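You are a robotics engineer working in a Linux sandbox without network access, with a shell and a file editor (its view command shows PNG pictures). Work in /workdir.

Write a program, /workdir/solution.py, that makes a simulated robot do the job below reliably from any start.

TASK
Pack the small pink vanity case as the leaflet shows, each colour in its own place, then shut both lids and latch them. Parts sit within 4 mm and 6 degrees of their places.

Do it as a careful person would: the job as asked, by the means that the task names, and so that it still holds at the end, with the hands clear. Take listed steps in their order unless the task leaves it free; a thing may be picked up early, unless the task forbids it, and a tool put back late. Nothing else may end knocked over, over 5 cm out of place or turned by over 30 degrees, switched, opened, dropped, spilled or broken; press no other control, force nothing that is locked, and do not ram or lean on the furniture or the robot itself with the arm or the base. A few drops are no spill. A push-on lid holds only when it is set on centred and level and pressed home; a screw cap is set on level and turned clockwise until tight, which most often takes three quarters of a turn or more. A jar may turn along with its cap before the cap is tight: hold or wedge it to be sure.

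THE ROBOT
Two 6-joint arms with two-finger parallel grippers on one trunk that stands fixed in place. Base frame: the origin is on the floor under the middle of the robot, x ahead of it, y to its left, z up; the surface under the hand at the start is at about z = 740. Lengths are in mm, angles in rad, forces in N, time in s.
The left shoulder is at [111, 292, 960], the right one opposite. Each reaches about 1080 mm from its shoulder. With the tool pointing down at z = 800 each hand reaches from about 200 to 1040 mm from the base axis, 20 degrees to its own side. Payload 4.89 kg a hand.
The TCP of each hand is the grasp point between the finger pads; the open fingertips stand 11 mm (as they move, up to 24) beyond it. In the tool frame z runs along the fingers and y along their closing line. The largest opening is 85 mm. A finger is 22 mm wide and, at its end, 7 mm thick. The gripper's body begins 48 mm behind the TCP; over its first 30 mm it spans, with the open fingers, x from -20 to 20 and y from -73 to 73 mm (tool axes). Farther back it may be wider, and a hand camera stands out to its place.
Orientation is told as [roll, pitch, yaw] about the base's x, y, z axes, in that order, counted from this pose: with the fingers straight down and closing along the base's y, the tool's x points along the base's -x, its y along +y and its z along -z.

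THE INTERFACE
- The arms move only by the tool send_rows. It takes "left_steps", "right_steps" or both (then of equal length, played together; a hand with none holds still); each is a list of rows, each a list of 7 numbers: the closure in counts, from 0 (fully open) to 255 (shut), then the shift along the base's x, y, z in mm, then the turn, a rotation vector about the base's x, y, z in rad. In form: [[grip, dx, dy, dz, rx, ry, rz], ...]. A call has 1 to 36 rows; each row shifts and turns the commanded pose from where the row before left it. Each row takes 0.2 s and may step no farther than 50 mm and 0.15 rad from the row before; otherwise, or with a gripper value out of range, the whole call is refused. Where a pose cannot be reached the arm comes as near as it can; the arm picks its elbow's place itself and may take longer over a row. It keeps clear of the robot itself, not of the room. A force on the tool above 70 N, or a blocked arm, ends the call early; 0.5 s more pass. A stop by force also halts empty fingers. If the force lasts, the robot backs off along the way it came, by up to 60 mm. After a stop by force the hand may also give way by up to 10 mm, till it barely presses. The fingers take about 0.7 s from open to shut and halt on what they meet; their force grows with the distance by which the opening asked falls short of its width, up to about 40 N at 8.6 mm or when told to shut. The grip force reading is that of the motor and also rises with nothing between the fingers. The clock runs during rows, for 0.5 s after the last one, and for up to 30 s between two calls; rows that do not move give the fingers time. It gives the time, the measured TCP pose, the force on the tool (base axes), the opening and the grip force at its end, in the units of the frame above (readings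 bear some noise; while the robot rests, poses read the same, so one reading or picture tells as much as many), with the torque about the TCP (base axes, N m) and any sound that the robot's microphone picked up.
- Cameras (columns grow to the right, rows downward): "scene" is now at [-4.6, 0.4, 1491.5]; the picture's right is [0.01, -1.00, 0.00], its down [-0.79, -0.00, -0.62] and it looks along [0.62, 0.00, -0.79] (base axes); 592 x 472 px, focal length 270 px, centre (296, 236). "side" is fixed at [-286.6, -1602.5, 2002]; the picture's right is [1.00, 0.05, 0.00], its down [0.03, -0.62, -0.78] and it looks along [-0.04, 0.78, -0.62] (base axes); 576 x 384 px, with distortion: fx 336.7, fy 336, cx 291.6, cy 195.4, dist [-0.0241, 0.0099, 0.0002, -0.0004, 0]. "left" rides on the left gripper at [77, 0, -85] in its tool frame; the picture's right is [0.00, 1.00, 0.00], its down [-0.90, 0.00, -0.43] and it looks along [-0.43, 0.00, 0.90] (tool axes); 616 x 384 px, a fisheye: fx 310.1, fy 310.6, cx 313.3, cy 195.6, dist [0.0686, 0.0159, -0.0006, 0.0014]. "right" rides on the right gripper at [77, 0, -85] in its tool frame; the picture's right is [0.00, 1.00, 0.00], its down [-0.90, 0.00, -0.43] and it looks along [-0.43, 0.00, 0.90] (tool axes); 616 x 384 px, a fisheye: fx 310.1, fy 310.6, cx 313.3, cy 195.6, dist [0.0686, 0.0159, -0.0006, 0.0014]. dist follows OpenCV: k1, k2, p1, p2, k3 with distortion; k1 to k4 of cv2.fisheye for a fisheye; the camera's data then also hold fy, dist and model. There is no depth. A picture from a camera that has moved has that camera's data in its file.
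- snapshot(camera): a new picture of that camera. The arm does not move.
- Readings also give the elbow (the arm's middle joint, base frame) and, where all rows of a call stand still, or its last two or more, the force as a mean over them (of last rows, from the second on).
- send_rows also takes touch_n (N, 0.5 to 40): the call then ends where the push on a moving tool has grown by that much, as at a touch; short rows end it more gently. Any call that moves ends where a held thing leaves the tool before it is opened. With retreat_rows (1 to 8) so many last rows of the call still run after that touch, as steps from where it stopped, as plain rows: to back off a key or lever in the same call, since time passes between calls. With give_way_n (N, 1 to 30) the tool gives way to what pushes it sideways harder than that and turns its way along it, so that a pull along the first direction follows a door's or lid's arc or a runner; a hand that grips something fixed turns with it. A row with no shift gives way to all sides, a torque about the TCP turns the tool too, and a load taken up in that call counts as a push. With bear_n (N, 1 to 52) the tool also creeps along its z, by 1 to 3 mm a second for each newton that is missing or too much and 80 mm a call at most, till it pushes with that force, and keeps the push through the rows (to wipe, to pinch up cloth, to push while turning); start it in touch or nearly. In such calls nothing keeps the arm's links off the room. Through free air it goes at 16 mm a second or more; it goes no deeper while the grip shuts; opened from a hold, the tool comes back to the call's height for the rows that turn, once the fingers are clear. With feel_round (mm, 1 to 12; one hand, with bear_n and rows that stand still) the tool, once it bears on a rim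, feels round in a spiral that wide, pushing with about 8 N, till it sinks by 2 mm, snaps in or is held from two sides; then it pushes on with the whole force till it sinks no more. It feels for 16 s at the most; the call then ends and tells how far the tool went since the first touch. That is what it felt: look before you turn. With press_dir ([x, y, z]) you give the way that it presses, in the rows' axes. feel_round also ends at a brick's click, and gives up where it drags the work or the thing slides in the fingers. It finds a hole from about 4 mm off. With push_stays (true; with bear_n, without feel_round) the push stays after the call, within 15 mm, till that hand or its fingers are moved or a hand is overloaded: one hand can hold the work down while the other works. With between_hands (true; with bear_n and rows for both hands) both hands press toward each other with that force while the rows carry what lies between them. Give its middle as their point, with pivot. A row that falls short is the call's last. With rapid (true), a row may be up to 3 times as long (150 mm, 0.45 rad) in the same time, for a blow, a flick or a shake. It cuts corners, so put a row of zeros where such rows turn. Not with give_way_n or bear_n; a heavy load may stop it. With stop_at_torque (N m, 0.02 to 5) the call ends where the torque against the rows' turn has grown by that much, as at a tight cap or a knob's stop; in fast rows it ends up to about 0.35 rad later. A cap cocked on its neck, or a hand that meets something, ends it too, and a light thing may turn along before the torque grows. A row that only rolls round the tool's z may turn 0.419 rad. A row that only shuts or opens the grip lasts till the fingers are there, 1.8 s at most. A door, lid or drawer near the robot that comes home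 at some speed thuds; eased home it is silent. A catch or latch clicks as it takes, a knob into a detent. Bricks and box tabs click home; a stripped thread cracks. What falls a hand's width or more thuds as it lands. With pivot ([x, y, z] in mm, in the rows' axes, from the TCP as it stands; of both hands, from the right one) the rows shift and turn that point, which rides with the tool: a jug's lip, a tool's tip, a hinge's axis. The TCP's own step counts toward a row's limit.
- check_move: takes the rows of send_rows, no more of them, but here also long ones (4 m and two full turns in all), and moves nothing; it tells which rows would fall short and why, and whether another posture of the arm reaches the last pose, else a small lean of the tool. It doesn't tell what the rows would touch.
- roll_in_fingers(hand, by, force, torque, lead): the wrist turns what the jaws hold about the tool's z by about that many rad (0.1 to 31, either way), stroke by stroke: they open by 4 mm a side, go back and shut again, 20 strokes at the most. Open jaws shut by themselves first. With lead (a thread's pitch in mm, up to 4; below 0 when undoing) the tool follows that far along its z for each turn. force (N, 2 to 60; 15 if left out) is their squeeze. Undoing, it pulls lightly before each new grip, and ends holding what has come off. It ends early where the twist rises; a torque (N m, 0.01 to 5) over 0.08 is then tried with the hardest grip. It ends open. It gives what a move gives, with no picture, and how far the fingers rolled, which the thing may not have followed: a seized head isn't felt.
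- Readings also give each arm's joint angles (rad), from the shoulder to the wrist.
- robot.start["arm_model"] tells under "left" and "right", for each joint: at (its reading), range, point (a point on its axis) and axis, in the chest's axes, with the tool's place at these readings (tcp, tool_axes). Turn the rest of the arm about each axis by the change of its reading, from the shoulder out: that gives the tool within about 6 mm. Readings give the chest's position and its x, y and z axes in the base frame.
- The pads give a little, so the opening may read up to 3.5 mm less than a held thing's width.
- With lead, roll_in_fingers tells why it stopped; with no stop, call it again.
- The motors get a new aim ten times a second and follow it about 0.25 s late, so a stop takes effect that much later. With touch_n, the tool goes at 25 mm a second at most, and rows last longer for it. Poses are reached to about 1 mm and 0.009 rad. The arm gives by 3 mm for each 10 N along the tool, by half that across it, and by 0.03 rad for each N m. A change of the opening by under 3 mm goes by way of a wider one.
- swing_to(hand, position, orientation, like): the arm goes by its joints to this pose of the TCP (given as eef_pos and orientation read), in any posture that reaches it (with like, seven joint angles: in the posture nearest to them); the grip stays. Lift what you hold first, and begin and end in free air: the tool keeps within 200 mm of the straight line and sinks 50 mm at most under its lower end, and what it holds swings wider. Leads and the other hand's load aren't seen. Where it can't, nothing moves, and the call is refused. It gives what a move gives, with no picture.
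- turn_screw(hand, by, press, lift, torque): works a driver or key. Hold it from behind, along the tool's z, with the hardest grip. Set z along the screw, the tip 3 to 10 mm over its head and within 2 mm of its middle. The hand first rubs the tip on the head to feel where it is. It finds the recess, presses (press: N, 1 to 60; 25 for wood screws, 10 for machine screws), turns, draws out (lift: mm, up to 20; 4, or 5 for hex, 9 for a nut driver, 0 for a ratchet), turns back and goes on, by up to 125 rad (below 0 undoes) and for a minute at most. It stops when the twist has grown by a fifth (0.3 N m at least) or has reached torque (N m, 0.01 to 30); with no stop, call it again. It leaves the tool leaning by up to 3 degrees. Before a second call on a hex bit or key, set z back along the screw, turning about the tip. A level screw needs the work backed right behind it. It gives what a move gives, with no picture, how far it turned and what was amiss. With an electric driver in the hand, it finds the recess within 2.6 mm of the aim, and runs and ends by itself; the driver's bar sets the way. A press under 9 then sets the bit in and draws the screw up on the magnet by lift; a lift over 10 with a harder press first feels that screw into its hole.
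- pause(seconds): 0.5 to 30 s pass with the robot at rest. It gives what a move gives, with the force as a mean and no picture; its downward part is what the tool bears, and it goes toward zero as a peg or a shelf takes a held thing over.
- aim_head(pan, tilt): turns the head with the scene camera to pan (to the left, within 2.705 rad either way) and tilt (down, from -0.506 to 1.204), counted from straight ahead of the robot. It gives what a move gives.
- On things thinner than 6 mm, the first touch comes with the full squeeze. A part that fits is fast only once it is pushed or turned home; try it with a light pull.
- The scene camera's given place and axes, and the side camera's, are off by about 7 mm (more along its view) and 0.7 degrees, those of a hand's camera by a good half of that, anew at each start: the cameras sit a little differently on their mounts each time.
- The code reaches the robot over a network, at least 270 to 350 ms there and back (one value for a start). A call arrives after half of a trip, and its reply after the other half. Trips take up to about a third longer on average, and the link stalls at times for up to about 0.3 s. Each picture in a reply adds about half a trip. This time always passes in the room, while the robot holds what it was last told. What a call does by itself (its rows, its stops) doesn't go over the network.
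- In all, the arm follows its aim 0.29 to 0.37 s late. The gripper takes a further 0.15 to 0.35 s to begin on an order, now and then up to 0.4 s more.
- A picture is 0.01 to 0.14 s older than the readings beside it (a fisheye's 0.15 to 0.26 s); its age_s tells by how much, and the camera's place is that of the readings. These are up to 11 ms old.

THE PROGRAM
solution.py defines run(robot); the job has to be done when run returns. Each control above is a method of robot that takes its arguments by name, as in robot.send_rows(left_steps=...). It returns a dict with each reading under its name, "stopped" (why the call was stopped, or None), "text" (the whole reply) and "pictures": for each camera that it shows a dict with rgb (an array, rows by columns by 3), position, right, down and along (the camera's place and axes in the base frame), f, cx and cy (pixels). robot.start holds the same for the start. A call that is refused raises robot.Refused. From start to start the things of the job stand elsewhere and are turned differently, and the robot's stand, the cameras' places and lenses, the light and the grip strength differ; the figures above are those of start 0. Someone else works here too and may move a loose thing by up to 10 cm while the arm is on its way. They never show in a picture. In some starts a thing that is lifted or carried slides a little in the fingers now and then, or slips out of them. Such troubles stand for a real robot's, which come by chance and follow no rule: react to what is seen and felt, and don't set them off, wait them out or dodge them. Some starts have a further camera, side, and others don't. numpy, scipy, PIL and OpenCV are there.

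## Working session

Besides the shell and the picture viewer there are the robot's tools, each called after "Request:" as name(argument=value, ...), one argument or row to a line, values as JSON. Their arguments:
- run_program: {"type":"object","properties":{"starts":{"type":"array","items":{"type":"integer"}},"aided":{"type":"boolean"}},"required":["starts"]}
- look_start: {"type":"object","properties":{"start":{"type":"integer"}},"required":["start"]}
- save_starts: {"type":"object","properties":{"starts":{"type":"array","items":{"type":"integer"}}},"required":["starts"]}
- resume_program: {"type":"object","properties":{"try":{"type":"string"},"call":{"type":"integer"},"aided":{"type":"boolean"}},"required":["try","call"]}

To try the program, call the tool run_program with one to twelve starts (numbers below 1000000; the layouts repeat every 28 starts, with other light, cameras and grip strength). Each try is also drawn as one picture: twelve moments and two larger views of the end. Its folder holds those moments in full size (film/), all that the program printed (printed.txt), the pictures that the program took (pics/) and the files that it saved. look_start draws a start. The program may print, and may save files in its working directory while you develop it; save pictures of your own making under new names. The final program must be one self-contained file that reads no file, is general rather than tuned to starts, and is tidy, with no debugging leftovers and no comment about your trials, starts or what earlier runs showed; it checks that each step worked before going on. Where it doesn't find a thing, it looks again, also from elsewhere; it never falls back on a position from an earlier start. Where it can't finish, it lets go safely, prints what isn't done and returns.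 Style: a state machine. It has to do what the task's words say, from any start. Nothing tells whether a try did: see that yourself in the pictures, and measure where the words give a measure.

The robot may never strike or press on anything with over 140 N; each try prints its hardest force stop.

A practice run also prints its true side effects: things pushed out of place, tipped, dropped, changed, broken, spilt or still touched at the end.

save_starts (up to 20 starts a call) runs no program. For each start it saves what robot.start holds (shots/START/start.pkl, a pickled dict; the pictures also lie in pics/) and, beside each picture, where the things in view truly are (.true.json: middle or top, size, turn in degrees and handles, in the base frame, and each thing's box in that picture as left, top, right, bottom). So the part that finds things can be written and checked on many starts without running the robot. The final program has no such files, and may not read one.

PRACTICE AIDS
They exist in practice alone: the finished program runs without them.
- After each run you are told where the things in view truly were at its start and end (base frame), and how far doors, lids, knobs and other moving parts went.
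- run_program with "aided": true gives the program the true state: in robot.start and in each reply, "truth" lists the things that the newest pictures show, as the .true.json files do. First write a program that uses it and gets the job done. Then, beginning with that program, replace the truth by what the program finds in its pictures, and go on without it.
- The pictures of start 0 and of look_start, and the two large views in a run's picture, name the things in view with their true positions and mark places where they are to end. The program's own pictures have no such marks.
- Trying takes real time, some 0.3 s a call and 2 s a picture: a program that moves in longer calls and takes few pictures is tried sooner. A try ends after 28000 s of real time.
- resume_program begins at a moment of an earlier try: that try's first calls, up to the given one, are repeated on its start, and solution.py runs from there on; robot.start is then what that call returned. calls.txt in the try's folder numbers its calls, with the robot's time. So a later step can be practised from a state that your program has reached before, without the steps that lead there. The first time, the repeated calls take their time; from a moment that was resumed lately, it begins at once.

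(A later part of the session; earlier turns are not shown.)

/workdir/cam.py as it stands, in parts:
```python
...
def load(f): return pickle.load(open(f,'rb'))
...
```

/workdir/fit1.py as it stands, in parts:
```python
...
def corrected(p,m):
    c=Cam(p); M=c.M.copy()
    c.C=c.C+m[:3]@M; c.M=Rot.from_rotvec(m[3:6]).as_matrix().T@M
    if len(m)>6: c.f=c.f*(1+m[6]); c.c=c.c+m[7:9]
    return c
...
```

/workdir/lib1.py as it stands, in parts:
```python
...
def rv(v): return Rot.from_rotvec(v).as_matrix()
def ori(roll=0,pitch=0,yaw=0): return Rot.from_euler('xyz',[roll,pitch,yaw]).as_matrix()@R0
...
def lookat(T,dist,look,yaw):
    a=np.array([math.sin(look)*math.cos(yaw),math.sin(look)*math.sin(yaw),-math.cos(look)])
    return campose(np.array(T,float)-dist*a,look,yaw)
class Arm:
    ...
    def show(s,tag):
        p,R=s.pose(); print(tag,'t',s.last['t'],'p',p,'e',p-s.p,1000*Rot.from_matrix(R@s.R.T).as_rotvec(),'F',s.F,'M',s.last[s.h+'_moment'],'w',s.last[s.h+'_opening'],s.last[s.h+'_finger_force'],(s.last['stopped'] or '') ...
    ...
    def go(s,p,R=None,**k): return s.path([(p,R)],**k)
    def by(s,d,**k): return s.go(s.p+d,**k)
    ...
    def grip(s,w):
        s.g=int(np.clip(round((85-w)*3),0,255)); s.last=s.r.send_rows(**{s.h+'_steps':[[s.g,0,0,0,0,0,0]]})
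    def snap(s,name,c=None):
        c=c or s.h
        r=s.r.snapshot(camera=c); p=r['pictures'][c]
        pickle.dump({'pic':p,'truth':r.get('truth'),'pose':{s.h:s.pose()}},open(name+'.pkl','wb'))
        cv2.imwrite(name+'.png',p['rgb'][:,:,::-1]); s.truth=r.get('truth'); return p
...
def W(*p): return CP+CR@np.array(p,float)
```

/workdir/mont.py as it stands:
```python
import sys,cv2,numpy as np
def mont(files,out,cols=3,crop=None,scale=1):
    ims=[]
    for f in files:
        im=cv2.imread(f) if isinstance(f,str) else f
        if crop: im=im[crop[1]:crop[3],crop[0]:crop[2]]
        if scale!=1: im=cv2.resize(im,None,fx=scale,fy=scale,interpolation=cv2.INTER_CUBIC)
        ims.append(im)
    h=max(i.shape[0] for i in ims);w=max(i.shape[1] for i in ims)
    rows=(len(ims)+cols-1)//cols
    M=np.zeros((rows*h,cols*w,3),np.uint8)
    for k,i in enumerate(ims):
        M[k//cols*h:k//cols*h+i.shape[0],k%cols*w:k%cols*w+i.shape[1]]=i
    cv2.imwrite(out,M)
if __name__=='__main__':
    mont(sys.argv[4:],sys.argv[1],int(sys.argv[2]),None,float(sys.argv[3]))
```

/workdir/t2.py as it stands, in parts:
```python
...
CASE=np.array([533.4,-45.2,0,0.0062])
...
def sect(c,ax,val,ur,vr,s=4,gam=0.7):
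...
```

Request:
run_program(
  starts=[0,15,28],
  aided=true,
)

```text
start 0: the program ran to its end; ended at 48 s after 29 calls; force stops 0; side effects: none; picture: runs/010_start0/film.png
truly, at the start (base frame, mm): case divider middle [646.0, -367.0, 776.0], turned -90.0 degrees; case divider middle [684.0, -367.0, 776.0], turned -90.0 degrees; matte lip colour middle [565.0, 168.0, 782.0], turned -179.0 degrees; matte lip colour middle [520.0, 482.0, 776.0], turned 51.0 degrees; matte lip colour middle [585.0, 230.0, 782.0], turned -17.0 degrees; matte lip colour middle [619.0, 164.0, 782.0], turned 158.0 degrees; nail lacquer middle [365.0, 138.0, 782.0], turned 94.0 degrees; nail lacquer middle [438.0, 164.0, 782.0], turned -16.0 degrees; nail lacquer middle [633.0, 353.0, 782.0], turned -172.0 degrees; skin tint middle [465.0, 287.0, 782.0], turned -5.0 degrees; skin tint middle [496.0, 460.0, 758.0], turned 179.0 degrees; small lift-out tray middle [508.0, -386.0, 766.0], turned 89.0 degrees; wispy lash box middle [827.0, 234.0, 750.0], turned -156.0 degrees; cotton pad box middle [715.0, 236.0, 755.0], turned 83.0 degrees; brow palette middle [421.0, 481.0, 750.0], turned -82.0 degrees; hoop earring box middle [637.0, 434.0, 754.0], turned -153.0 degrees
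truly, at the end (base frame, mm): case divider middle [646.0, -367.0, 776.0], turned -90.0 degrees; case divider middle [684.0, -367.0, 776.0], turned -90.0 degrees; matte lip colour middle [565.0, 168.0, 782.0], turned -179.0 degrees; matte lip colour middle [520.0, 482.0, 776.0], turned 51.0 degrees; matte lip colour middle [585.0, 230.0, 782.0], turned -17.0 degrees; matte lip colour middle [619.0, 164.0, 782.0], turned 158.0 degrees; nail lacquer middle [365.0, 138.0, 782.0], turned 94.0 degrees; nail lacquer middle [438.0, 164.0, 782.0], turned -16.0 degrees; nail lacquer middle [633.0, 353.0, 782.0], turned -172.0 degrees; skin tint middle [465.0, 287.0, 782.0], turned -5.0 degrees; skin tint middle [496.0, 460.0, 758.0], turned 179.0 degrees; small lift-out tray middle [508.0, -386.0, 766.0], turned 89.0 degrees; wispy lash box middle [827.0, 234.0, 750.0], turned -156.0 degrees; cotton pad box middle [715.0, 236.0, 755.0], turned 83.0 degrees; brow palette middle [421.0, 481.0, 750.0], turned -82.0 degrees; hoop earring box middle [637.0, 434.0, 754.0], turned -153.0 degrees
pre t 12.7 p [530.3 165.7 874.6] e [-1.79 -0.16 -0.64] [-2.   -0.01 -3.  ] F [0.1 0.  0.4] M [0.01, 0.03, 0.0] w 0.1 29.0  []
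125 t 15.2 p [532.7 149.4 899.9] e [ 0.51  0.05 -0.76] [ 5.64  2.62 -0.05] F [-0.2  2.3 -0.5] M [0.08, 0.0, -0.03] w 0.1 29.9  []
110 t 18.0 p [532.9 131.3 922. ] e [ 0.59  0.2  -1.94] [-3.15  2.43 -0.72] F [ 0.9  3.  -1.2] M [0.05, 0.02, -0.02] w 0.1 29.8  []
95 t 20.9 p [531.9 106.5 941.5] e [-0.55 -0.95 -0.21] [ 2.07 -1.87 -2.31] F [-1.2  1.6 -0.2] M [0.05, 0.02, -0.03] w 0.1 29.6  []
80 t 23.7 p [532.9  79.9 953.6] e [ 0.28 -0.11  0.85] [0.27 0.   1.  ] F [0.3 1.8 0.6] M [0.06, 0.04, 0.01] w 0.1 30.4  []
70 t 26.1 p [533.   61.4 956.9] e [ 0.27 -0.94  0.93] [0.99 2.01 1.  ] F [0.4 0.2 0. ] M [0.04, -0.03, -0.01] w 0.1 30.1  []
60 t 28.6 p [532.5  45.9 955.2] e [-0.33 -0.13 -0.85] [0.99 2.01 1.  ] F [0.4 1.3 0. ] M [0.03, -0.02, 0.0] w 0.1 29.8  []
45 t 31.2 p [532.2  20.7 950. ] e [-0.78 -1.24 -0.28] [0.99 2.01 1.  ] F [0.3 0.9 1.8] M [0.01, -0.02, -0.04] w 0.1 29.8  []
30 t 33.9 p [532.2   0.  937.6] e [-0.92 -0.27 -0.14] [0.99 2.01 1.  ] F [0.  0.8 1.6] M [0.03, -0.01, 0.02] w 0.1 30.0  []
15 t 36.9 p [531.5 -17.9 918.2] e [-1.72 -0.93 -1.23] [0.99 2.01 1.  ] F [ 0.4 -0.3  1. ] M [0.01, -0.02, 0.01] w 0.1 30.2  []
5 t 39.4 p [532.7 -25.2 903.8] e [-0.58 -0.   -1.01] [-0.01  2.    1.  ] F [ 0.4 -0.1  0.9] M [-0.01, 0.0, 0.03] w 0.1 29.8  []
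home t 41.5 p [532.6 -26.9 901.9] e [0. 0. 0.] [0. 0. 0.] F [-0.4 -0.7  0.7] M [-0.04, -0.02, 0.0] w 0.1 29.9 stopped in row 4 (left hand): the force on the tool changed by as much ['heard: thud']

start 15: the program ran to its end; ended at 46 s after 29 calls; force stops 0; side effects: none; picture: runs/010_start15/film.png
truly, at the start (base frame, mm): case divider middle [646.0, -367.0, 776.0], turned -90.0 degrees; case divider middle [684.0, -367.0, 776.0], turned -90.0 degrees; matte lip colour middle [438.0, 470.0, 776.0], turned -19.0 degrees; matte lip colour middle [391.0, 466.0, 776.0], turned -2.0 degrees; matte lip colour middle [342.0, 408.0, 776.0], turned -162.0 degrees; matte lip colour middle [577.0, 182.0, 782.0], turned 79.0 degrees; nail lacquer middle [553.0, 334.0, 782.0], turned -147.0 degrees; nail lacquer middle [616.0, 354.0, 782.0], turned 18.0 degrees; nail lacquer middle [462.0, 519.0, 754.0], turned 35.0 degrees; skin tint middle [739.0, 444.0, 776.0], turned -107.0 degrees; skin tint middle [516.0, 449.0, 757.0], turned 170.0 degrees; small lift-out tray middle [488.0, -367.0, 766.0], turned -90.0 degrees; wispy lash box middle [836.0, 331.0, 750.0], turned 70.0 degrees; cotton pad box middle [643.0, 296.0, 756.0], turned -90.0 degrees; brow palette middle [715.0, 220.0, 755.0], turned -100.0 degrees; hoop earring box middle [488.0, 284.0, 756.0], turned -175.0 degrees
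truly, at the end (base frame, mm): case divider middle [646.0, -367.0, 776.0], turned -90.0 degrees; case divider middle [684.0, -367.0, 776.0], turned -90.0 degrees; matte lip colour middle [438.0, 470.0, 776.0], turned -19.0 degrees; matte lip colour middle [391.0, 466.0, 776.0], turned -2.0 degrees; matte lip colour middle [342.0, 408.0, 776.0], turned -162.0 degrees; matte lip colour middle [577.0, 182.0, 782.0], turned 79.0 degrees; nail lacquer middle [553.0, 334.0, 782.0], turned -147.0 degrees; nail lacquer middle [616.0, 354.0, 782.0], turned 18.0 degrees; nail lacquer middle [462.0, 519.0, 754.0], turned 35.0 degrees; skin tint middle [739.0, 444.0, 776.0], turned -107.0 degrees; skin tint middle [516.0, 449.0, 757.0], turned 170.0 degrees; small lift-out tray middle [488.0, -367.0, 766.0], turned -90.0 degrees; wispy lash box middle [836.0, 331.0, 750.0], turned 70.0 degrees; cotton pad box middle [643.0, 296.0, 756.0], turned -90.0 degrees; brow palette middle [715.0, 220.0, 755.0], turned -100.0 degrees; hoop earring box middle [488.0, 284.0, 756.0], turned -175.0 degrees
pre t 12.2 p [532.  165.9 874.6] e [-0.09  0.04 -0.64] [ 0.01 -1.62 -3.47] F [0.7 0.9 1.2] M [0.0, -0.02, 0.03] w 0.0 26.7  []
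125 t 14.6 p [532.5 150.7 899.3] e [ 0.31  1.35 -1.36] [ 3.64  3.25 -1.82] F [ 0.3  3.1 -0.8] M [0.03, -0.03, 0.02] w 0.0 24.9  []
110 t 17.3 p [533.3 132.  922.6] e [ 0.99  0.9  -1.34] [ 3.88 -3.26 -0.71] F [0.5 1.3 0.7] M [0.08, 0.03, 0.01] w 0.0 24.9  []
95 t 20.1 p [532.7 108.6 942.3] e [0.25 1.15 0.59] [ 2.09 -3.75  0.37] F [-0.9  1.  -0.8] M [0.08, -0.02, -0.03] w 0.0 25.8  []
80 t 22.9 p [532.8  81.1 952.7] e [ 0.18  1.09 -0.05] [ 3.28 -1.97  3.17] F [-0.7  2.1  0.3] M [0.03, -0.01, -0.02] w 0.0 26.6  []
70 t 25.3 p [532.6  63.6 955.4] e [-0.13  1.26 -0.57] [1.98 3.01 2.01] F [-0.1  1.4  1.3] M [0.05, 0.01, -0.02] w 0.0 25.1  []
60 t 27.6 p [532.3  47.  954.7] e [-0.53  0.97 -1.35] [1.98 3.02 4.01] F [0.4 2.3 0.1] M [0.05, 0.05, -0.04] w 0.0 25.1  []
45 t 30.1 p [531.8  22.  949.5] e [-1.18  0.06 -0.78] [-0.02  3.    2.  ] F [-0.8  1.5 -0.2] M [0.04, 0.01, -0.02] w 0.0 25.5  []
30 t 32.8 p [532.8   1.1 937.2] e [-0.32  0.83 -0.54] [-0.02  3.    2.  ] F [-0.9 -0.2  1.2] M [0.04, 0.03, -0.03] w 0.0 24.9  []
15 t 35.7 p [532.1 -16.4 918.5] e [-1.12  0.57 -0.93] [-0.02  3.    4.  ] F [-1.1  0.   0.6] M [0.02, -0.02, 0.0] w 0.0 24.7  []
5 t 38.1 p [532.8 -25.4 903.5] e [-0.48 -0.2  -1.31] [-0.02  3.    4.  ] F [-0.4 -0.2  0.6] M [0.0, -0.03, 0.02] w 0.0 26.5  []
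home t 40.2 p [533.3 -25.6 901.7] e [0. 0. 0.] [0. 0. 0.] F [0.4 0.4 0.7] M [-0.01, 0.02, 0.0] w 0.0 25.1 stopped in row 4 (left hand): the force on the tool changed by as much ['heard: thud']

start 28: the program ran to its end; ended at 46 s after 29 calls; force stops 0; side effects: none; picture: runs/010_start28/film.png
truly, at the start (base frame, mm): case divider middle [646.0, -367.0, 776.0], turned -90.0 degrees; case divider middle [684.0, -367.0, 776.0], turned -90.0 degrees; matte lip colour middle [565.0, 168.0, 782.0], turned -179.0 degrees; matte lip colour middle [520.0, 482.0, 776.0], turned 51.0 degrees; matte lip colour middle [585.0, 230.0, 782.0], turned -17.0 degrees; matte lip colour middle [619.0, 164.0, 782.0], turned 158.0 degrees; nail lacquer middle [365.0, 138.0, 782.0], turned 94.0 degrees; nail lacquer middle [438.0, 164.0, 782.0], turned -16.0 degrees; nail lacquer middle [633.0, 353.0, 782.0], turned -172.0 degrees; skin tint middle [465.0, 287.0, 782.0], turned -5.0 degrees; skin tint middle [496.0, 460.0, 758.0], turned 179.0 degrees; small lift-out tray middle [508.0, -386.0, 766.0], turned 89.0 degrees; wispy lash box middle [827.0, 234.0, 750.0], turned -156.0 degrees; cotton pad box middle [715.0, 236.0, 755.0], turned 83.0 degrees; brow palette middle [421.0, 481.0, 750.0], turned -82.0 degrees; hoop earring box middle [637.0, 434.0, 754.0], turned -153.0 degrees
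truly, at the end (base frame, mm): case divider middle [646.0, -367.0, 776.0], turned -90.0 degrees; case divider middle [684.0, -367.0, 776.0], turned -90.0 degrees; matte lip colour middle [565.0, 168.0, 782.0], turned -179.0 degrees; matte lip colour middle [520.0, 482.0, 776.0], turned 51.0 degrees; matte lip colour middle [585.0, 230.0, 782.0], turned -17.0 degrees; matte lip colour middle [619.0, 164.0, 782.0], turned 158.0 degrees; nail lacquer middle [365.0, 138.0, 782.0], turned 94.0 degrees; nail lacquer middle [438.0, 164.0, 782.0], turned -16.0 degrees; nail lacquer middle [633.0, 353.0, 782.0], turned -172.0 degrees; skin tint middle [465.0, 287.0, 782.0], turned -5.0 degrees; skin tint middle [496.0, 460.0, 758.0], turned 179.0 degrees; small lift-out tray middle [508.0, -386.0, 766.0], turned 89.0 degrees; wispy lash box middle [827.0, 234.0, 750.0], turned -156.0 degrees; cotton pad box middle [715.0, 236.0, 755.0], turned 83.0 degrees; brow palette middle [421.0, 481.0, 750.0], turned -82.0 degrees; hoop earring box middle [637.0, 434.0, 754.0], turned -153.0 degrees
pre t 11.8 p [530.9 164.7 876. ] e [-1.19 -1.16  0.76] [ 2.01 -1.07  2.69] F [0.8 0.3 0.1] M [0.02, 0.02, -0.02] w 0.2 14.3  []
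125 t 14.3 p [532.3 149.2 900.9] e [ 0.11 -0.15  0.24] [ 1.67 -1.27  3.53] F [0.8 1.8 1.2] M [0.05, -0.02, 0.03] w 0.2 15.9  []
110 t 17.0 p [532.4 130.4 924.4] e [ 0.09 -0.7   0.46] [1.87 0.01 1.  ] F [ 0.5  0.7 -0.8] M [0.02, -0.01, -0.01] w 0.2 14.7  []
95 t 19.6 p [532.  107.5 942.3] e [-0.45  0.05  0.59] [5.07 0.04 2.  ] F [-0.3  0.6 -0.2] M [0.02, 0.02, -0.02] w 0.2 14.4  []
80 t 22.4 p [532.3  79.5 953.5] e [-0.32 -0.51  0.75] [3.24 3.01 1.75] F [-1.2  1.7  0.6] M [0.03, 0.05, -0.02] w 0.2 14.2  []
70 t 24.8 p [531.9  62.3 955.9] e [-0.83 -0.04 -0.07] [-0.02  2.    4.  ] F [-0.9  1.8  0.9] M [0.07, 0.04, -0.06] w 0.2 14.8  []
60 t 27.1 p [532.1  45.6 955.7] e [-0.73 -0.43 -0.35] [-0.02  2.    4.  ] F [-0.5  0.6  1.2] M [0.0, 0.04, 0.0] w 0.2 13.9  []
45 t 29.6 p [533.4  21.4 950.7] e [ 0.42 -0.54  0.42] [-0.02  2.    4.  ] F [-0.8  0.6  1.5] M [0.06, 0.01, -0.02] w 0.2 16.1  []
30 t 32.3 p [532.6  -0.  937. ] e [-0.52 -0.27 -0.74] [-2.02  1.98  4.  ] F [0.1 0.  0.1] M [0.02, 0.02, 0.0] w 0.2 16.3  []
15 t 35.0 p [532.5 -17.2 918.1] e [-0.72 -0.23 -1.33] [-2.02  1.98  4.  ] F [-0.5  0.   0.9] M [0.0, 0.01, 0.0] w 0.2 15.7  []
5 t 37.2 p [532.5 -25.9 904.1] e [-0.78 -0.7  -0.71] [-2.02  1.98  4.  ] F [ 1.3 -0.1  0.3] M [0.0, -0.05, 0.01] w 0.2 15.8  []
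home t 39.5 p [532.7 -26.8 901.7] e [0. 0. 0.] [0. 0. 0.] F [0.  0.  0.3] M [0.0, 0.03, -0.01] w 0.2 16.0 stopped in row 4 (left hand): the force on the tool changed by as much ['heard: thud']
```

```bash
cd /workdir; ls -l --time-style=full-iso runs/*/printed.txt | tail -3; D=$(ls -d runs/*_start0|tail -1); cat $D/printed.txt; python3 -c "
from mont import mont
import cv2
mont([cv2.imread(f'$D/a{i}.png')[::-1,::-1] for i in [0,2,3,4,5,6,7,9,10]],'v/a.png',3,(60,60,500,384),1)"
```

```text
-rw-r--r-- 1 agent agent 1589 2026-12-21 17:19:20.068954949 +0000 runs/010_start0/printed.txt
-rw-r--r-- 1 agent agent 1605 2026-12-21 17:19:17.235988267 +0000 runs/010_start15/printed.txt
-rw-r--r-- 1 agent agent 1599 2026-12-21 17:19:20.288543122 +0000 runs/010_start28/printed.txt
pre t 12.7 p [530.3 165.7 874.6] e [-1.79 -0.16 -0.64] [-2.   -0.01 -3.  ] F [0.1 0.  0.4] M [0.01, 0.03, 0.0] w 0.1 29.0  []
125 t 15.2 p [532.7 149.4 899.9] e [ 0.51  0.05 -0.76] [ 5.64  2.62 -0.05] F [-0.2  2.3 -0.5] M [0.08, 0.0, -0.03] w 0.1 29.9  []
110 t 18.0 p [532.9 131.3 922. ] e [ 0.59  0.2  -1.94] [-3.15  2.43 -0.72] F [ 0.9  3.  -1.2] M [0.05, 0.02, -0.02] w 0.1 29.8  []
95 t 20.9 p [531.9 106.5 941.5] e [-0.55 -0.95 -0.21] [ 2.07 -1.87 -2.31] F [-1.2  1.6 -0.2] M [0.05, 0.02, -0.03] w 0.1 29.6  []
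80 t 23.7 p [532.9  79.9 953.6] e [ 0.28 -0.11  0.85] [0.27 0.   1.  ] F [0.3 1.8 0.6] M [0.06, 0.04, 0.01] w 0.1 30.4  []
70 t 26.1 p [533.   61.4 956.9] e [ 0.27 -0.94  0.93] [0.99 2.01 1.  ] F [0.4 0.2 0. ] M [0.04, -0.03, -0.01] w 0.1 30.1  []
60 t 28.6 p [532.5  45.9 955.2] e [-0.33 -0.13 -0.85] [0.99 2.01 1.  ] F [0.4 1.3 0. ] M [0.03, -0.02, 0.0] w 0.1 29.8  []
45 t 31.2 p [532.2  20.7 950. ] e [-0.78 -1.24 -0.28] [0.99 2.01 1.  ] F [0.3 0.9 1.8] M [0.01, -0.02, -0.04] w 0.1 29.8  []
30 t 33.9 p [532.2   0.  937.6] e [-0.92 -0.27 -0.14] [0.99 2.01 1.  ] F [0.  0.8 1.6] M [0.03, -0.01, 0.02] w 0.1 30.0  []
15 t 36.9 p [531.5 -17.9 918.2] e [-1.72 -0.93 -1.23] [0.99 2.01 1.  ] F [ 0.4 -0.3  1. ] M [0.01, -0.02, 0.01] w 0.1 30.2  []
5 t 39.4 p [532.7 -25.2 903.8] e [-0.58 -0.   -1.01] [-0.01  2.    1.  ] F [ 0.4 -0.1  0.9] M [-0.01, 0.0, 0.03] w 0.1 29.8  []
home t 41.5 p [532.6 -26.9 901.9] e [0. 0. 0.] [0. 0. 0.] F [-0.4 -0.7  0.7] M [-0.04, -0.02, 0.0] w 0.1 29.9 stopped in row 4 (left hand): the force on the tool changed by as much ['heard: thud']
```

View /workdir/v/a.png

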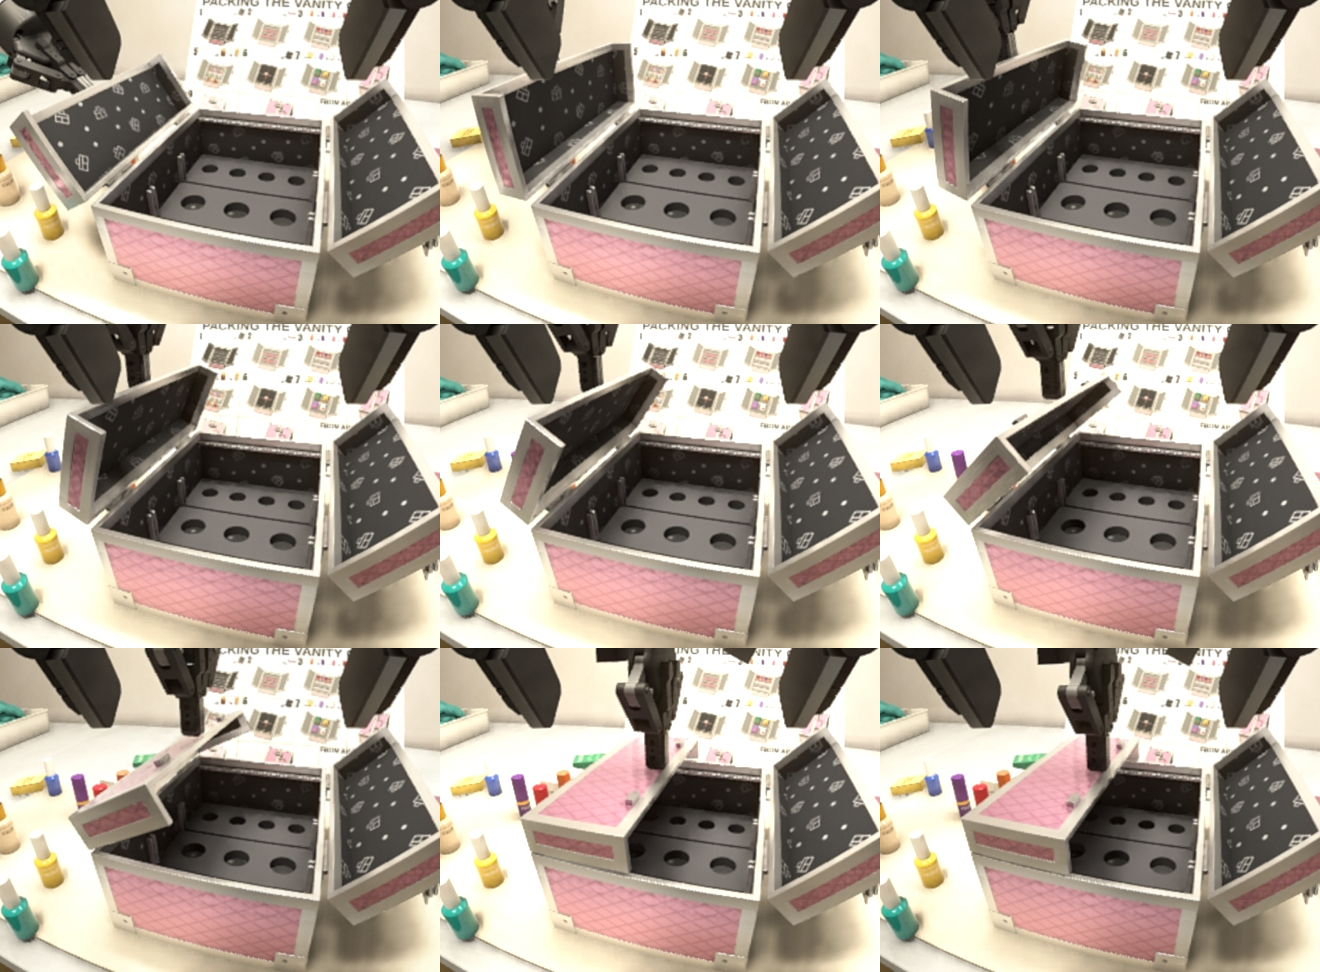

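```bash
cd /workdir; cp lib1.py solution.py; cat >> solution.py <<'E'
def lidpt(s,ang,r,h):
    return W(0,s*(97-r*math.cos(ang)+h*math.sin(ang)),843+r*math.sin(ang)+h*math.cos(ang))
def run(robot):
    a=Arm(robot,'right');l=Arm(robot,'left')
    a.go([500,-350,1080],ori());l.go(*lookat(W(0,0,880),330,1.15,-.25))
    a.grip(0)
    def pose(ang,h=34):
        t=np.clip(ang-math.radians(75),0,1.0)
        R=CR@rv([t,0,0])@ori(0,0,-math.pi/2)
        n=lidpt(-1,ang,0,1)-lidpt(-1,ang,0,0)
        off=11*abs(n@R[:,0])
        return lidpt(-1,ang,84,h+off)-24*R[:,2],R
    p,R=pose(math.radians(135),46)
    a.go(p+[0,-60,120],R);a.go(p+[0,-40,10]);a.go(p,step=10);a.show('pre')
    for k,d in enumerate([125,110,90,70,50,30,15,3]):
        a.go(*pose(math.radians(d)),step=8,astep=.08);a.show(d)
        if k%2==0: l.snap(f'a{k}')
    a.go(pose(0,30)[0],step=.6,touch_n=5);a.show('home');l.snap('a8')
    a.by([0,0,120]);a.go([450,-400,1050],ori())
    for k,(T,d,look,yaw) in enumerate([(W(-80,-20,890),170,1.35,0),(W(-80,-20,890),170,0.3,0),(W(-80,-20,890),170,1.2,-1.57),(W(0,0,880),260,.2,0),(W(-80,-20,890),170,1.0,-.6)]):
        l.go(*lookat(T,d,look,yaw));l.snap(f'b{k}')
E
```

```text
(no output)
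```

Request:
resume_program(
  try="runs/010_start0",
  call=29,
)

```text
start 0: the program ran to its end; ended at 109 s after 32 calls; force stops 0; side effects: none; picture: runs/011_start0/film.png
truly, at the start (base frame, mm): case divider middle [646.0, -367.0, 776.0], turned -90.0 degrees; case divider middle [684.0, -367.0, 776.0], turned -90.0 degrees; matte lip colour middle [565.0, 168.0, 782.0], turned -179.0 degrees; matte lip colour middle [520.0, 482.0, 776.0], turned 51.0 degrees; matte lip colour middle [585.0, 230.0, 782.0], turned -17.0 degrees; matte lip colour middle [619.0, 164.0, 782.0], turned 158.0 degrees; nail lacquer middle [365.0, 138.0, 782.0], turned 94.0 degrees; nail lacquer middle [438.0, 164.0, 782.0], turned -16.0 degrees; nail lacquer middle [633.0, 353.0, 782.0], turned -172.0 degrees; skin tint middle [465.0, 287.0, 782.0], turned -5.0 degrees; skin tint middle [496.0, 460.0, 758.0], turned 179.0 degrees; small lift-out tray middle [508.0, -386.0, 766.0], turned 89.0 degrees; wispy lash box middle [827.0, 234.0, 750.0], turned -156.0 degrees; cotton pad box middle [715.0, 236.0, 755.0], turned 83.0 degrees; brow palette middle [421.0, 481.0, 750.0], turned -82.0 degrees; hoop earring box middle [637.0, 434.0, 754.0], turned -153.0 degrees
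truly, at the end (base frame, mm): case divider middle [646.0, -367.0, 776.0], turned -90.0 degrees; case divider middle [684.0, -367.0, 776.0], turned -90.0 degrees; matte lip colour middle [565.0, 168.0, 782.0], turned -179.0 degrees; matte lip colour middle [520.0, 482.0, 776.0], turned 51.0 degrees; matte lip colour middle [585.0, 230.0, 782.0], turned -17.0 degrees; matte lip colour middle [619.0, 164.0, 782.0], turned 158.0 degrees; nail lacquer middle [365.0, 138.0, 782.0], turned 94.0 degrees; nail lacquer middle [438.0, 164.0, 782.0], turned -16.0 degrees; nail lacquer middle [633.0, 353.0, 782.0], turned -172.0 degrees; skin tint middle [465.0, 287.0, 782.0], turned -5.0 degrees; skin tint middle [496.0, 460.0, 758.0], turned 179.0 degrees; small lift-out tray middle [508.0, -386.0, 766.0], turned 89.0 degrees; wispy lash box middle [827.0, 234.0, 750.0], turned -156.0 degrees; cotton pad box middle [715.0, 236.0, 755.0], turned 83.0 degrees; brow palette middle [421.0, 481.0, 750.0], turned -82.0 degrees; hoop earring box middle [637.0, 434.0, 754.0], turned -153.0 degrees
pre t 62.3 p [ 533.8 -262.3  873.3] e [-0.94 -0.39 -1.94] [-2.01  2.15  0.96] F [ 0.  -0.4  0.1] M [-0.01, -0.01, -0.04] w 0.1 31.1  []
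125 t 64.1 p [ 534.7 -245.8  901.8] e [ 0.06 -0.48  0.16] [-1.67  2.57 -1.34] F [-0.1 -3.1 -0.8] M [-0.05, -0.03, 0.02] w 0.1 30.3  []
110 t 66.5 p [ 534.  -226.9  925.6] e [-0.52 -0.27 -0.73] [-2.87  2.45 -4.69] F [ 0.1 -1.4 -1.7] M [-0.06, 0.05, -0.02] w 0.1 30.0  []
90 t 68.8 p [ 533.1 -191.7  949.7] e [-1.22  1.33 -0.48] [ 0.2  0.  -3.4] F [ 2.  -2.2 -0.4] M [-0.04, -0.02, -0.02] w 0.1 29.8  []
70 t 71.5 p [ 534.  -155.6  961.2] e [-0.08 -0.47  0.1 ] [ 2.01 -2.99 -2.41] F [-0.4 -1.6  1.3] M [-0.06, 0.0, -0.04] w 0.1 29.8  []
50 t 73.5 p [ 533.5 -120.4  957.8] e [-0.37  0.3  -0.82] [ 2.02 -4.99 -2.41] F [ 0.  -0.9  1.3] M [-0.01, -0.01, 0.02] w 0.1 30.0  []
30 t 76.2 p [534.8 -88.9 943. ] e [ 1.13  0.3  -0.21] [ 2.01 -2.99 -2.41] F [ 0.4 -1.3  0.9] M [-0.01, -0.02, 0.01] w 0.1 30.2  []
15 t 78.1 p [533.8 -71.3 923.9] e [ 0.24 -0.7  -0.43] [ 4.02 -4.98 -2.41] F [ 0.2 -0.3  0.7] M [-0.01, 0.01, 0.03] w 0.1 29.8  []
3 t 80.3 p [534.8 -59.8 905.9] e [ 1.31  0.32 -0.02] [ 4.02 -4.98 -2.41] F [-0.5 -0.6  0.5] M [-0.03, -0.02, 0.0] w 0.1 32.2  []
home t 83.8 p [533.7 -58.7 901.9] e [0. 0. 0.] [0. 0. 0.] F [-0.2  0.6  1.3] M [-0.01, 0.0, -0.03] w 0.1 29.7 stopped in row 13 (right hand): the force on the tool changed by as mu []
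```

```bash
cd /workdir;  D=$(ls -d runs/*_start0|tail -1); python3 -c "
from mont import mont
import cv2
mont([cv2.imread(f'$D/{i}.png')[::-1,::-1] for i in 'a0 a2 a4 a8 b0 b1 b2 b3 b4'.split()],'v/a.png',3,None,1)"
```

```text
(no output)
```

View /workdir/v/a.png

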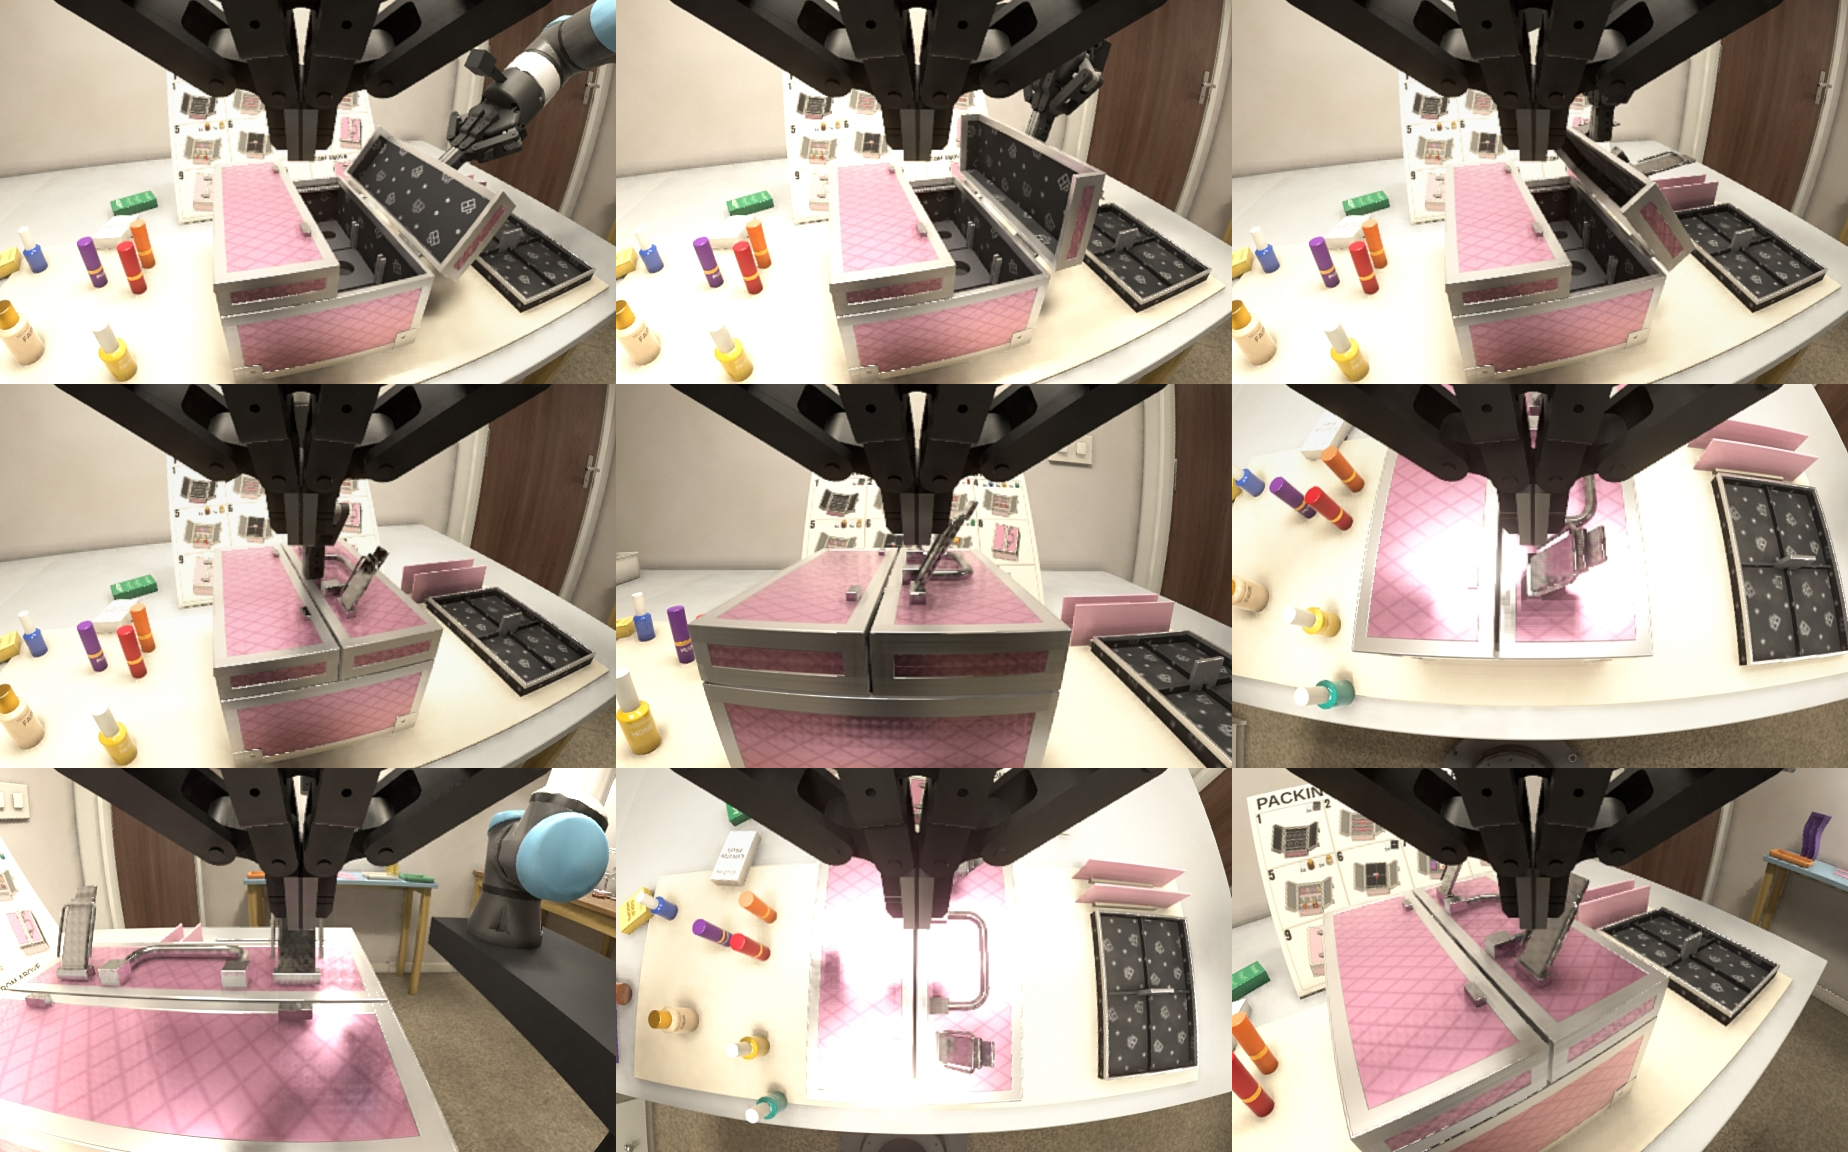

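```bash
cd /workdir; cat > t6.py <<'E'
from t2 import *
def gc(f,m):
    c=corrected(load(f)['pic'],m[:6]);R=Rot.from_rotvec([0,0,CASE[3]]).as_matrix(); c.C=(c.C-CASE[:3])@R; c.M=c.M@R; return c
if __name__=='__main__':
  D='runs/011_start0/'
  ims=[sect(gc(D+'b0.pkl',b),0,-96,(1,40,-80),(2,950,860),5,1),sect(gc(D+'b2.pkl',b),1,-22,(0,120,-120),(2,950,860),4,1),sect(gc(D+'b3.pkl',b),2,884,(1,40,-80),(0,-30,-120),5,1.5)]
  cv2.imwrite('v/a.png',np.hstack(ims[::2]))
  im=cv2.imread('v/a.png');mont([im,ims[1]],'v/a.png',1)
E
python3 t6.py
```

```text
(no output)
```

View /workdir/v/a.png

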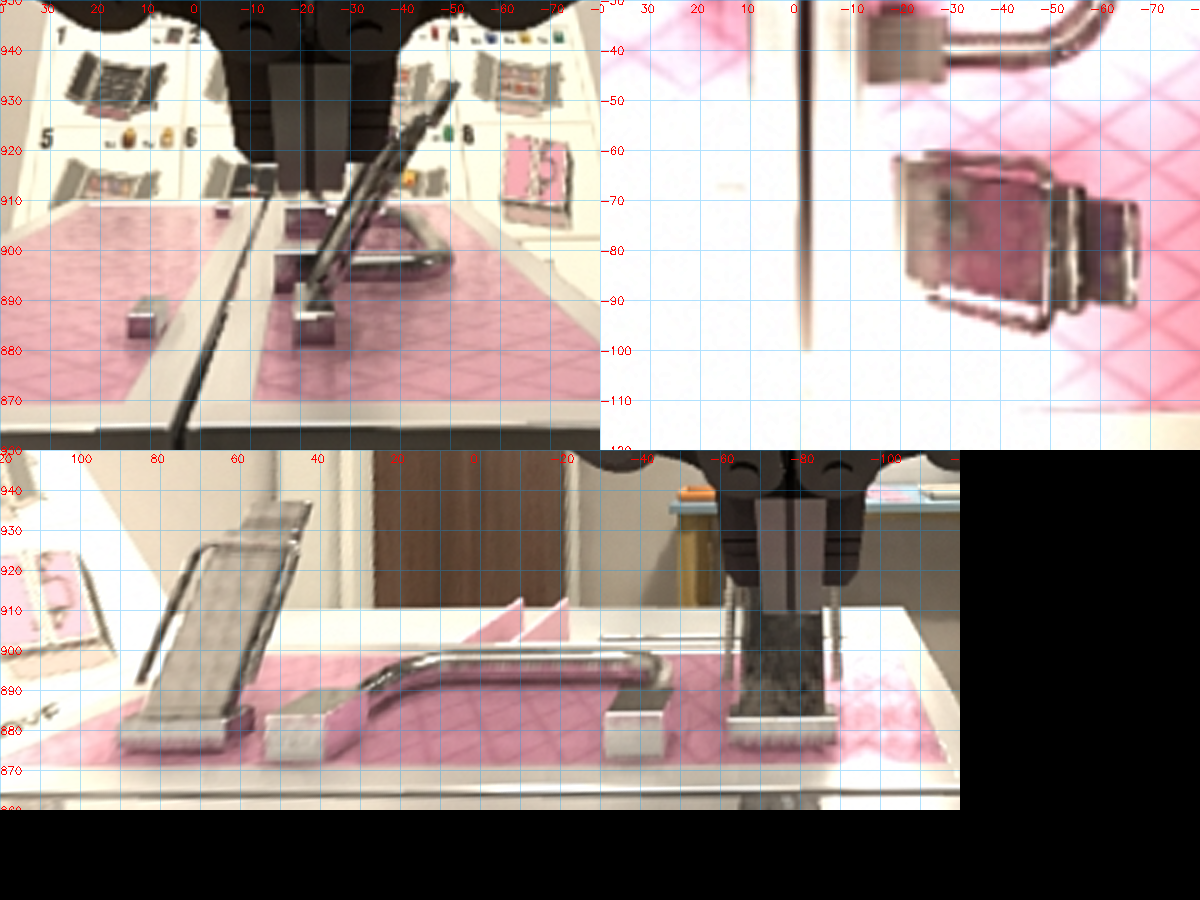

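```bash
cd /workdir; cp lib1.py solution.py; cat >> solution.py <<'E'
def run(robot):
    a=Arm(robot,'right');l=Arm(robot,'left');a.g=l.g=255
    l.grip(85);l.go(*lookat(W(-40,0,890),330,1.25,-.15))
    R=CR@ori(0,0,math.pi/2)
    for k,x in enumerate([75,-75]):
        a.go(W(x,-80,1020),R);a.go(W(x,-80,939),step=20);a.show('pre')
        a.go(W(x,-10,939),step=6);a.show('sweep');l.snap(f'a{k}0')
        a.go(W(x,14,922),step=4);a.show('diag');l.snap(f'a{k}1')
        for i in range(6):
            a.go(W(x,14,a.p[2]-3),step=1,touch_n=14);a.show('press')
            if a.last['stopped']: break
        a.go(W(x,14,a.p[2]-6),step=1,touch_n=25);a.show('press hard')
        a.by([0,0,80]);l.snap(f'a{k}2')
    a.go([450,-400,1050],ori())
    for k,(T,d,look,yaw) in enumerate([(W(-80,0,890),170,1.35,0),(W(0,0,880),260,.2,0)]):
        l.go(*lookat(T,d,look,yaw));l.snap(f'b{k}')
E
```

```text
(no output)
```

Request:
resume_program(
  try="runs/011_start0",
  call=32,
)

```text
start 0: the program ran to its end; ended at 121 s after 37 calls; force stops 0; side effects: none; picture: runs/012_start0/film.png
truly, at the start (base frame, mm): case divider middle [646.0, -367.0, 776.0], turned -90.0 degrees; case divider middle [684.0, -367.0, 776.0], turned -90.0 degrees; matte lip colour middle [565.0, 168.0, 782.0], turned -179.0 degrees; matte lip colour middle [520.0, 482.0, 776.0], turned 51.0 degrees; matte lip colour middle [585.0, 230.0, 782.0], turned -17.0 degrees; matte lip colour middle [619.0, 164.0, 782.0], turned 158.0 degrees; nail lacquer middle [365.0, 138.0, 782.0], turned 94.0 degrees; nail lacquer middle [438.0, 164.0, 782.0], turned -16.0 degrees; nail lacquer middle [633.0, 353.0, 782.0], turned -172.0 degrees; skin tint middle [465.0, 287.0,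 782.0], turned -5.0 degrees; skin tint middle [496.0, 460.0, 758.0], turned 179.0 degrees; small lift-out tray middle [508.0, -386.0, 766.0], turned 89.0 degrees; wispy lash box middle [827.0, 234.0, 750.0], turned -156.0 degrees; cotton pad box middle [715.0, 236.0, 755.0], turned 83.0 degrees; brow palette middle [421.0, 481.0, 750.0], turned -82.0 degrees; hoop earring box middle [637.0, 434.0, 754.0], turned -153.0 degrees
truly, at the end (base frame, mm): case divider middle [646.0, -367.0, 776.0], turned -90.0 degrees; case divider middle [684.0, -367.0, 776.0], turned -90.0 degrees; matte lip colour middle [565.0, 168.0, 782.0], turned -179.0 degrees; matte lip colour middle [520.0, 482.0, 776.0], turned 51.0 degrees; matte lip colour middle [585.0, 230.0, 782.0], turned -17.0 degrees; matte lip colour middle [619.0, 164.0, 782.0], turned 158.0 degrees; nail lacquer middle [365.0, 138.0, 782.0], turned 94.0 degrees; nail lacquer middle [438.0, 164.0, 782.0], turned -16.0 degrees; nail lacquer middle [633.0, 353.0, 782.0], turned -172.0 degrees; skin tint middle [465.0, 287.0, 782.0], turned -5.0 degrees; skin tint middle [496.0, 460.0, 758.0], turned 179.0 degrees; small lift-out tray middle [508.0, -386.0, 766.0], turned 89.0 degrees; wispy lash box middle [827.0, 234.0, 750.0], turned -156.0 degrees; cotton pad box middle [715.0, 236.0, 755.0], turned 83.0 degrees; brow palette middle [421.0, 481.0, 750.0], turned -82.0 degrees; hoop earring box middle [637.0, 434.0, 754.0], turned -153.0 degrees
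[0.02, 0.04, 0.03] w 0.0 32.0  []
sweep t 67.1 p [612.1 -51.8 941.3] e [3.64 2.93 2.3 ] [-2.01  5.   -8.  ] F [-0.4  0.3 -0.6] M [0.01, 0.02, -0.01] w 0.0 32.1  []
diag t 70.4 p [611.4 -27.5 925.2] e [3.09 3.24 3.2 ] [-2.01  3.   -8.  ] F [-0.4 -1.  -1.9] M [-0.01, -0.02, -0.01] w 0.0 31.6  []
press t 72.6 p [611.4 -29.1 921.9] e [3.09 1.64 2.9 ] [-2.01  5.   -8.  ] F [ 0.1 -0.2 -0.3] M [-0.03, 0.02, 0.03] w 0.0 31.9  []
press t 74.3 p [612.5 -29.3 919.1] e [4.19 1.44 3.1 ] [-2.01  3.   -8.  ] F [ 0.4 -0.4 -0.2] M [-0.03, -0.01, 0.01] w 0.0 32.6  []
press t 75.9 p [612.3 -29.3 915.9] e [3.99 1.44 2.9 ] [-2.01  3.   -8.  ] F [ 0.3 -0.6  0.6] M [-0.02, -0.01, -0.04] w 0.0 32.1  []
press t 77.6 p [611.4 -29.2 913.1] e [3.09 1.54 3.1 ] [-2.01  3.   -8.  ] F [-0.2  0.2 -0.3] M [0.0, 0.0, -0.02] w 0.0 31.8  []
press t 79.2 p [611.3 -28.1 909.9] e [2.99 2.64 2.9 ] [-2.01  5.   -8.  ] F [-0.1 -0.6 -0.7] M [-0.02, 0.0, -0.02] w 0.0 31.7  []
press t 80.9 p [612.2 -28.  907.4] e [3.89 2.74 3.4 ] [-2.01  5.   -8.  ] F [-0.9 -0.8  2.3] M [-0.04, 0.01, 0.04] w 0.0 29.8  []
press hard t 83.1 p [612.1 -28.1 907.3] e [3.79 2.64 9.3 ] [ 2. -2. -8.] F [ 1.1  2.1 12.8] M [0.02, -0.03, -0.04] w 0.0 30.0  []
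pre t 89.3 p [ 463.8 -125.6  942.3] e [4.9  0.06 3.3 ] [-1.01  5.   -8.  ] F [-0.1 -0.1  1.1] M [0.0, -0.03, -0.02] w 0.0 31.7  []
sweep t 92.8 p [461.6 -54.4 942.5] e [3.14 1.26 3.5 ] [-1.01  5.   -8.  ] F [ 0.  -0.3  0.2] M [0.01, -0.02, 0.04] w 0.0 32.6  []
diag t 96.1 p [462.6 -29.4 924.7] e [4.29 2.27 2.7 ] [-1.01  3.   -8.  ] F [ 1.2  0.  -0.1] M [0.02, 0.03, 0.03] w 0.0 32.2  []
press t 98.4 p [462.7 -29.5 922.8] e [4.39 2.17 3.8 ] [-1.01  3.   -8.  ] F [1.3 0.1 0.1] M [0.0, 0.0, 0.01] w 0.0 32.3  []
press t 100.0 p [462.7 -30.3 919.9] e [4.39 1.37 3.9 ] [-0.01  5.   -8.  ] F [0.3 0.1 1.3] M [-0.02, -0.04, -0.03] w 0.0 32.1  []
press t 101.7 p [462.4 -30.1 916.1] e [4.09 1.57 3.1 ] [-1.01  5.   -8.  ] F [-1.1 -0.1  0. ] M [0.01, 0.0, -0.02] w 0.0 32.1  []
press t 103.4 p [462.5 -30.3 913.5] e [4.19 1.37 3.5 ] [-1.01  5.   -8.  ] F [ 0.3  0.1 -0.4] M [-0.01, 0.02, 0.02] w 0.0 31.4  []
press t 105.1 p [462.5 -31.2 910.6] e [4.19 0.47 3.6 ] [-1.01  3.   -8.  ] F [-0.2 -0.3  1.3] M [0.0, -0.01, 0.02] w 0.0 31.6  []
press t 106.8 p [462.2 -30.  907.5] e [3.89 1.67 3.5 ] [-1.01  3.   -8.  ] F [-0.3 -0.7 -0.5] M [-0.01, 0.01, 0.0] w 0.0 32.1  []
press hard t 109.2 p [462.2 -30.1 907.2] e [3.89 1.57 9.2 ] [ 1.  0. -8.] F [-0.4 -0.1 12.9] M [0.04, -0.01, 0.01] w 0.0 29.9  []
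```

```bash
cd /workdir;  D=$(ls -d runs/*_start0|tail -1); head -12 $D/printed.txt; python3 -c "
from mont import mont
import cv2
mont([cv2.imread(f'$D/{i}.png')[::-1,::-1] for i in 'a10 a11 a12 a02 b0 b1'.split()],'v/a.png',3,(150,60,470,330),1.8)"
```

```text
pre t 63.6 p [ 612.  -122.8  943. ] e [3.11 1.93 4.  ] [-2.01  5.   -8.  ] F [0.1 0.8 0.2] M [0.02, 0.04, 0.03] w 0.0 32.0  []
sweep t 67.1 p [612.1 -51.8 941.3] e [3.64 2.93 2.3 ] [-2.01  5.   -8.  ] F [-0.4  0.3 -0.6] M [0.01, 0.02, -0.01] w 0.0 32.1  []
diag t 70.4 p [611.4 -27.5 925.2] e [3.09 3.24 3.2 ] [-2.01  3.   -8.  ] F [-0.4 -1.  -1.9] M [-0.01, -0.02, -0.01] w 0.0 31.6  []
press t 72.6 p [611.4 -29.1 921.9] e [3.09 1.64 2.9 ] [-2.01  5.   -8.  ] F [ 0.1 -0.2 -0.3] M [-0.03, 0.02, 0.03] w 0.0 31.9  []
press t 74.3 p [612.5 -29.3 919.1] e [4.19 1.44 3.1 ] [-2.01  3.   -8.  ] F [ 0.4 -0.4 -0.2] M [-0.03, -0.01, 0.01] w 0.0 32.6  []
press t 75.9 p [612.3 -29.3 915.9] e [3.99 1.44 2.9 ] [-2.01  3.   -8.  ] F [ 0.3 -0.6  0.6] M [-0.02, -0.01, -0.04] w 0.0 32.1  []
press t 77.6 p [611.4 -29.2 913.1] e [3.09 1.54 3.1 ] [-2.01  3.   -8.  ] F [-0.2  0.2 -0.3] M [0.0, 0.0, -0.02] w 0.0 31.8  []
press t 79.2 p [611.3 -28.1 909.9] e [2.99 2.64 2.9 ] [-2.01  5.   -8.  ] F [-0.1 -0.6 -0.7] M [-0.02, 0.0, -0.02] w 0.0 31.7  []
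press t 80.9 p [612.2 -28.  907.4] e [3.89 2.74 3.4 ] [-2.01  5.   -8.  ] F [-0.9 -0.8  2.3] M [-0.04, 0.01, 0.04] w 0.0 29.8  []
press hard t 83.1 p [612.1 -28.1 907.3] e [3.79 2.64 9.3 ] [ 2. -2. -8.] F [ 1.1  2.1 12.8] M [0.02, -0.03, -0.04] w 0.0 30.0  []
pre t 89.3 p [ 463.8 -125.6  942.3] e [4.9  0.06 3.3 ] [-1.01  5.   -8.  ] F [-0.1 -0.1  1.1] M [0.0, -0.03, -0.02] w 0.0 31.7  []
sweep t 92.8 p [461.6 -54.4 942.5] e [3.14 1.26 3.5 ] [-1.01  5.   -8.  ] F [ 0.  -0.3  0.2] M [0.01, -0.02, 0.04] w 0.0 32.6  []
```

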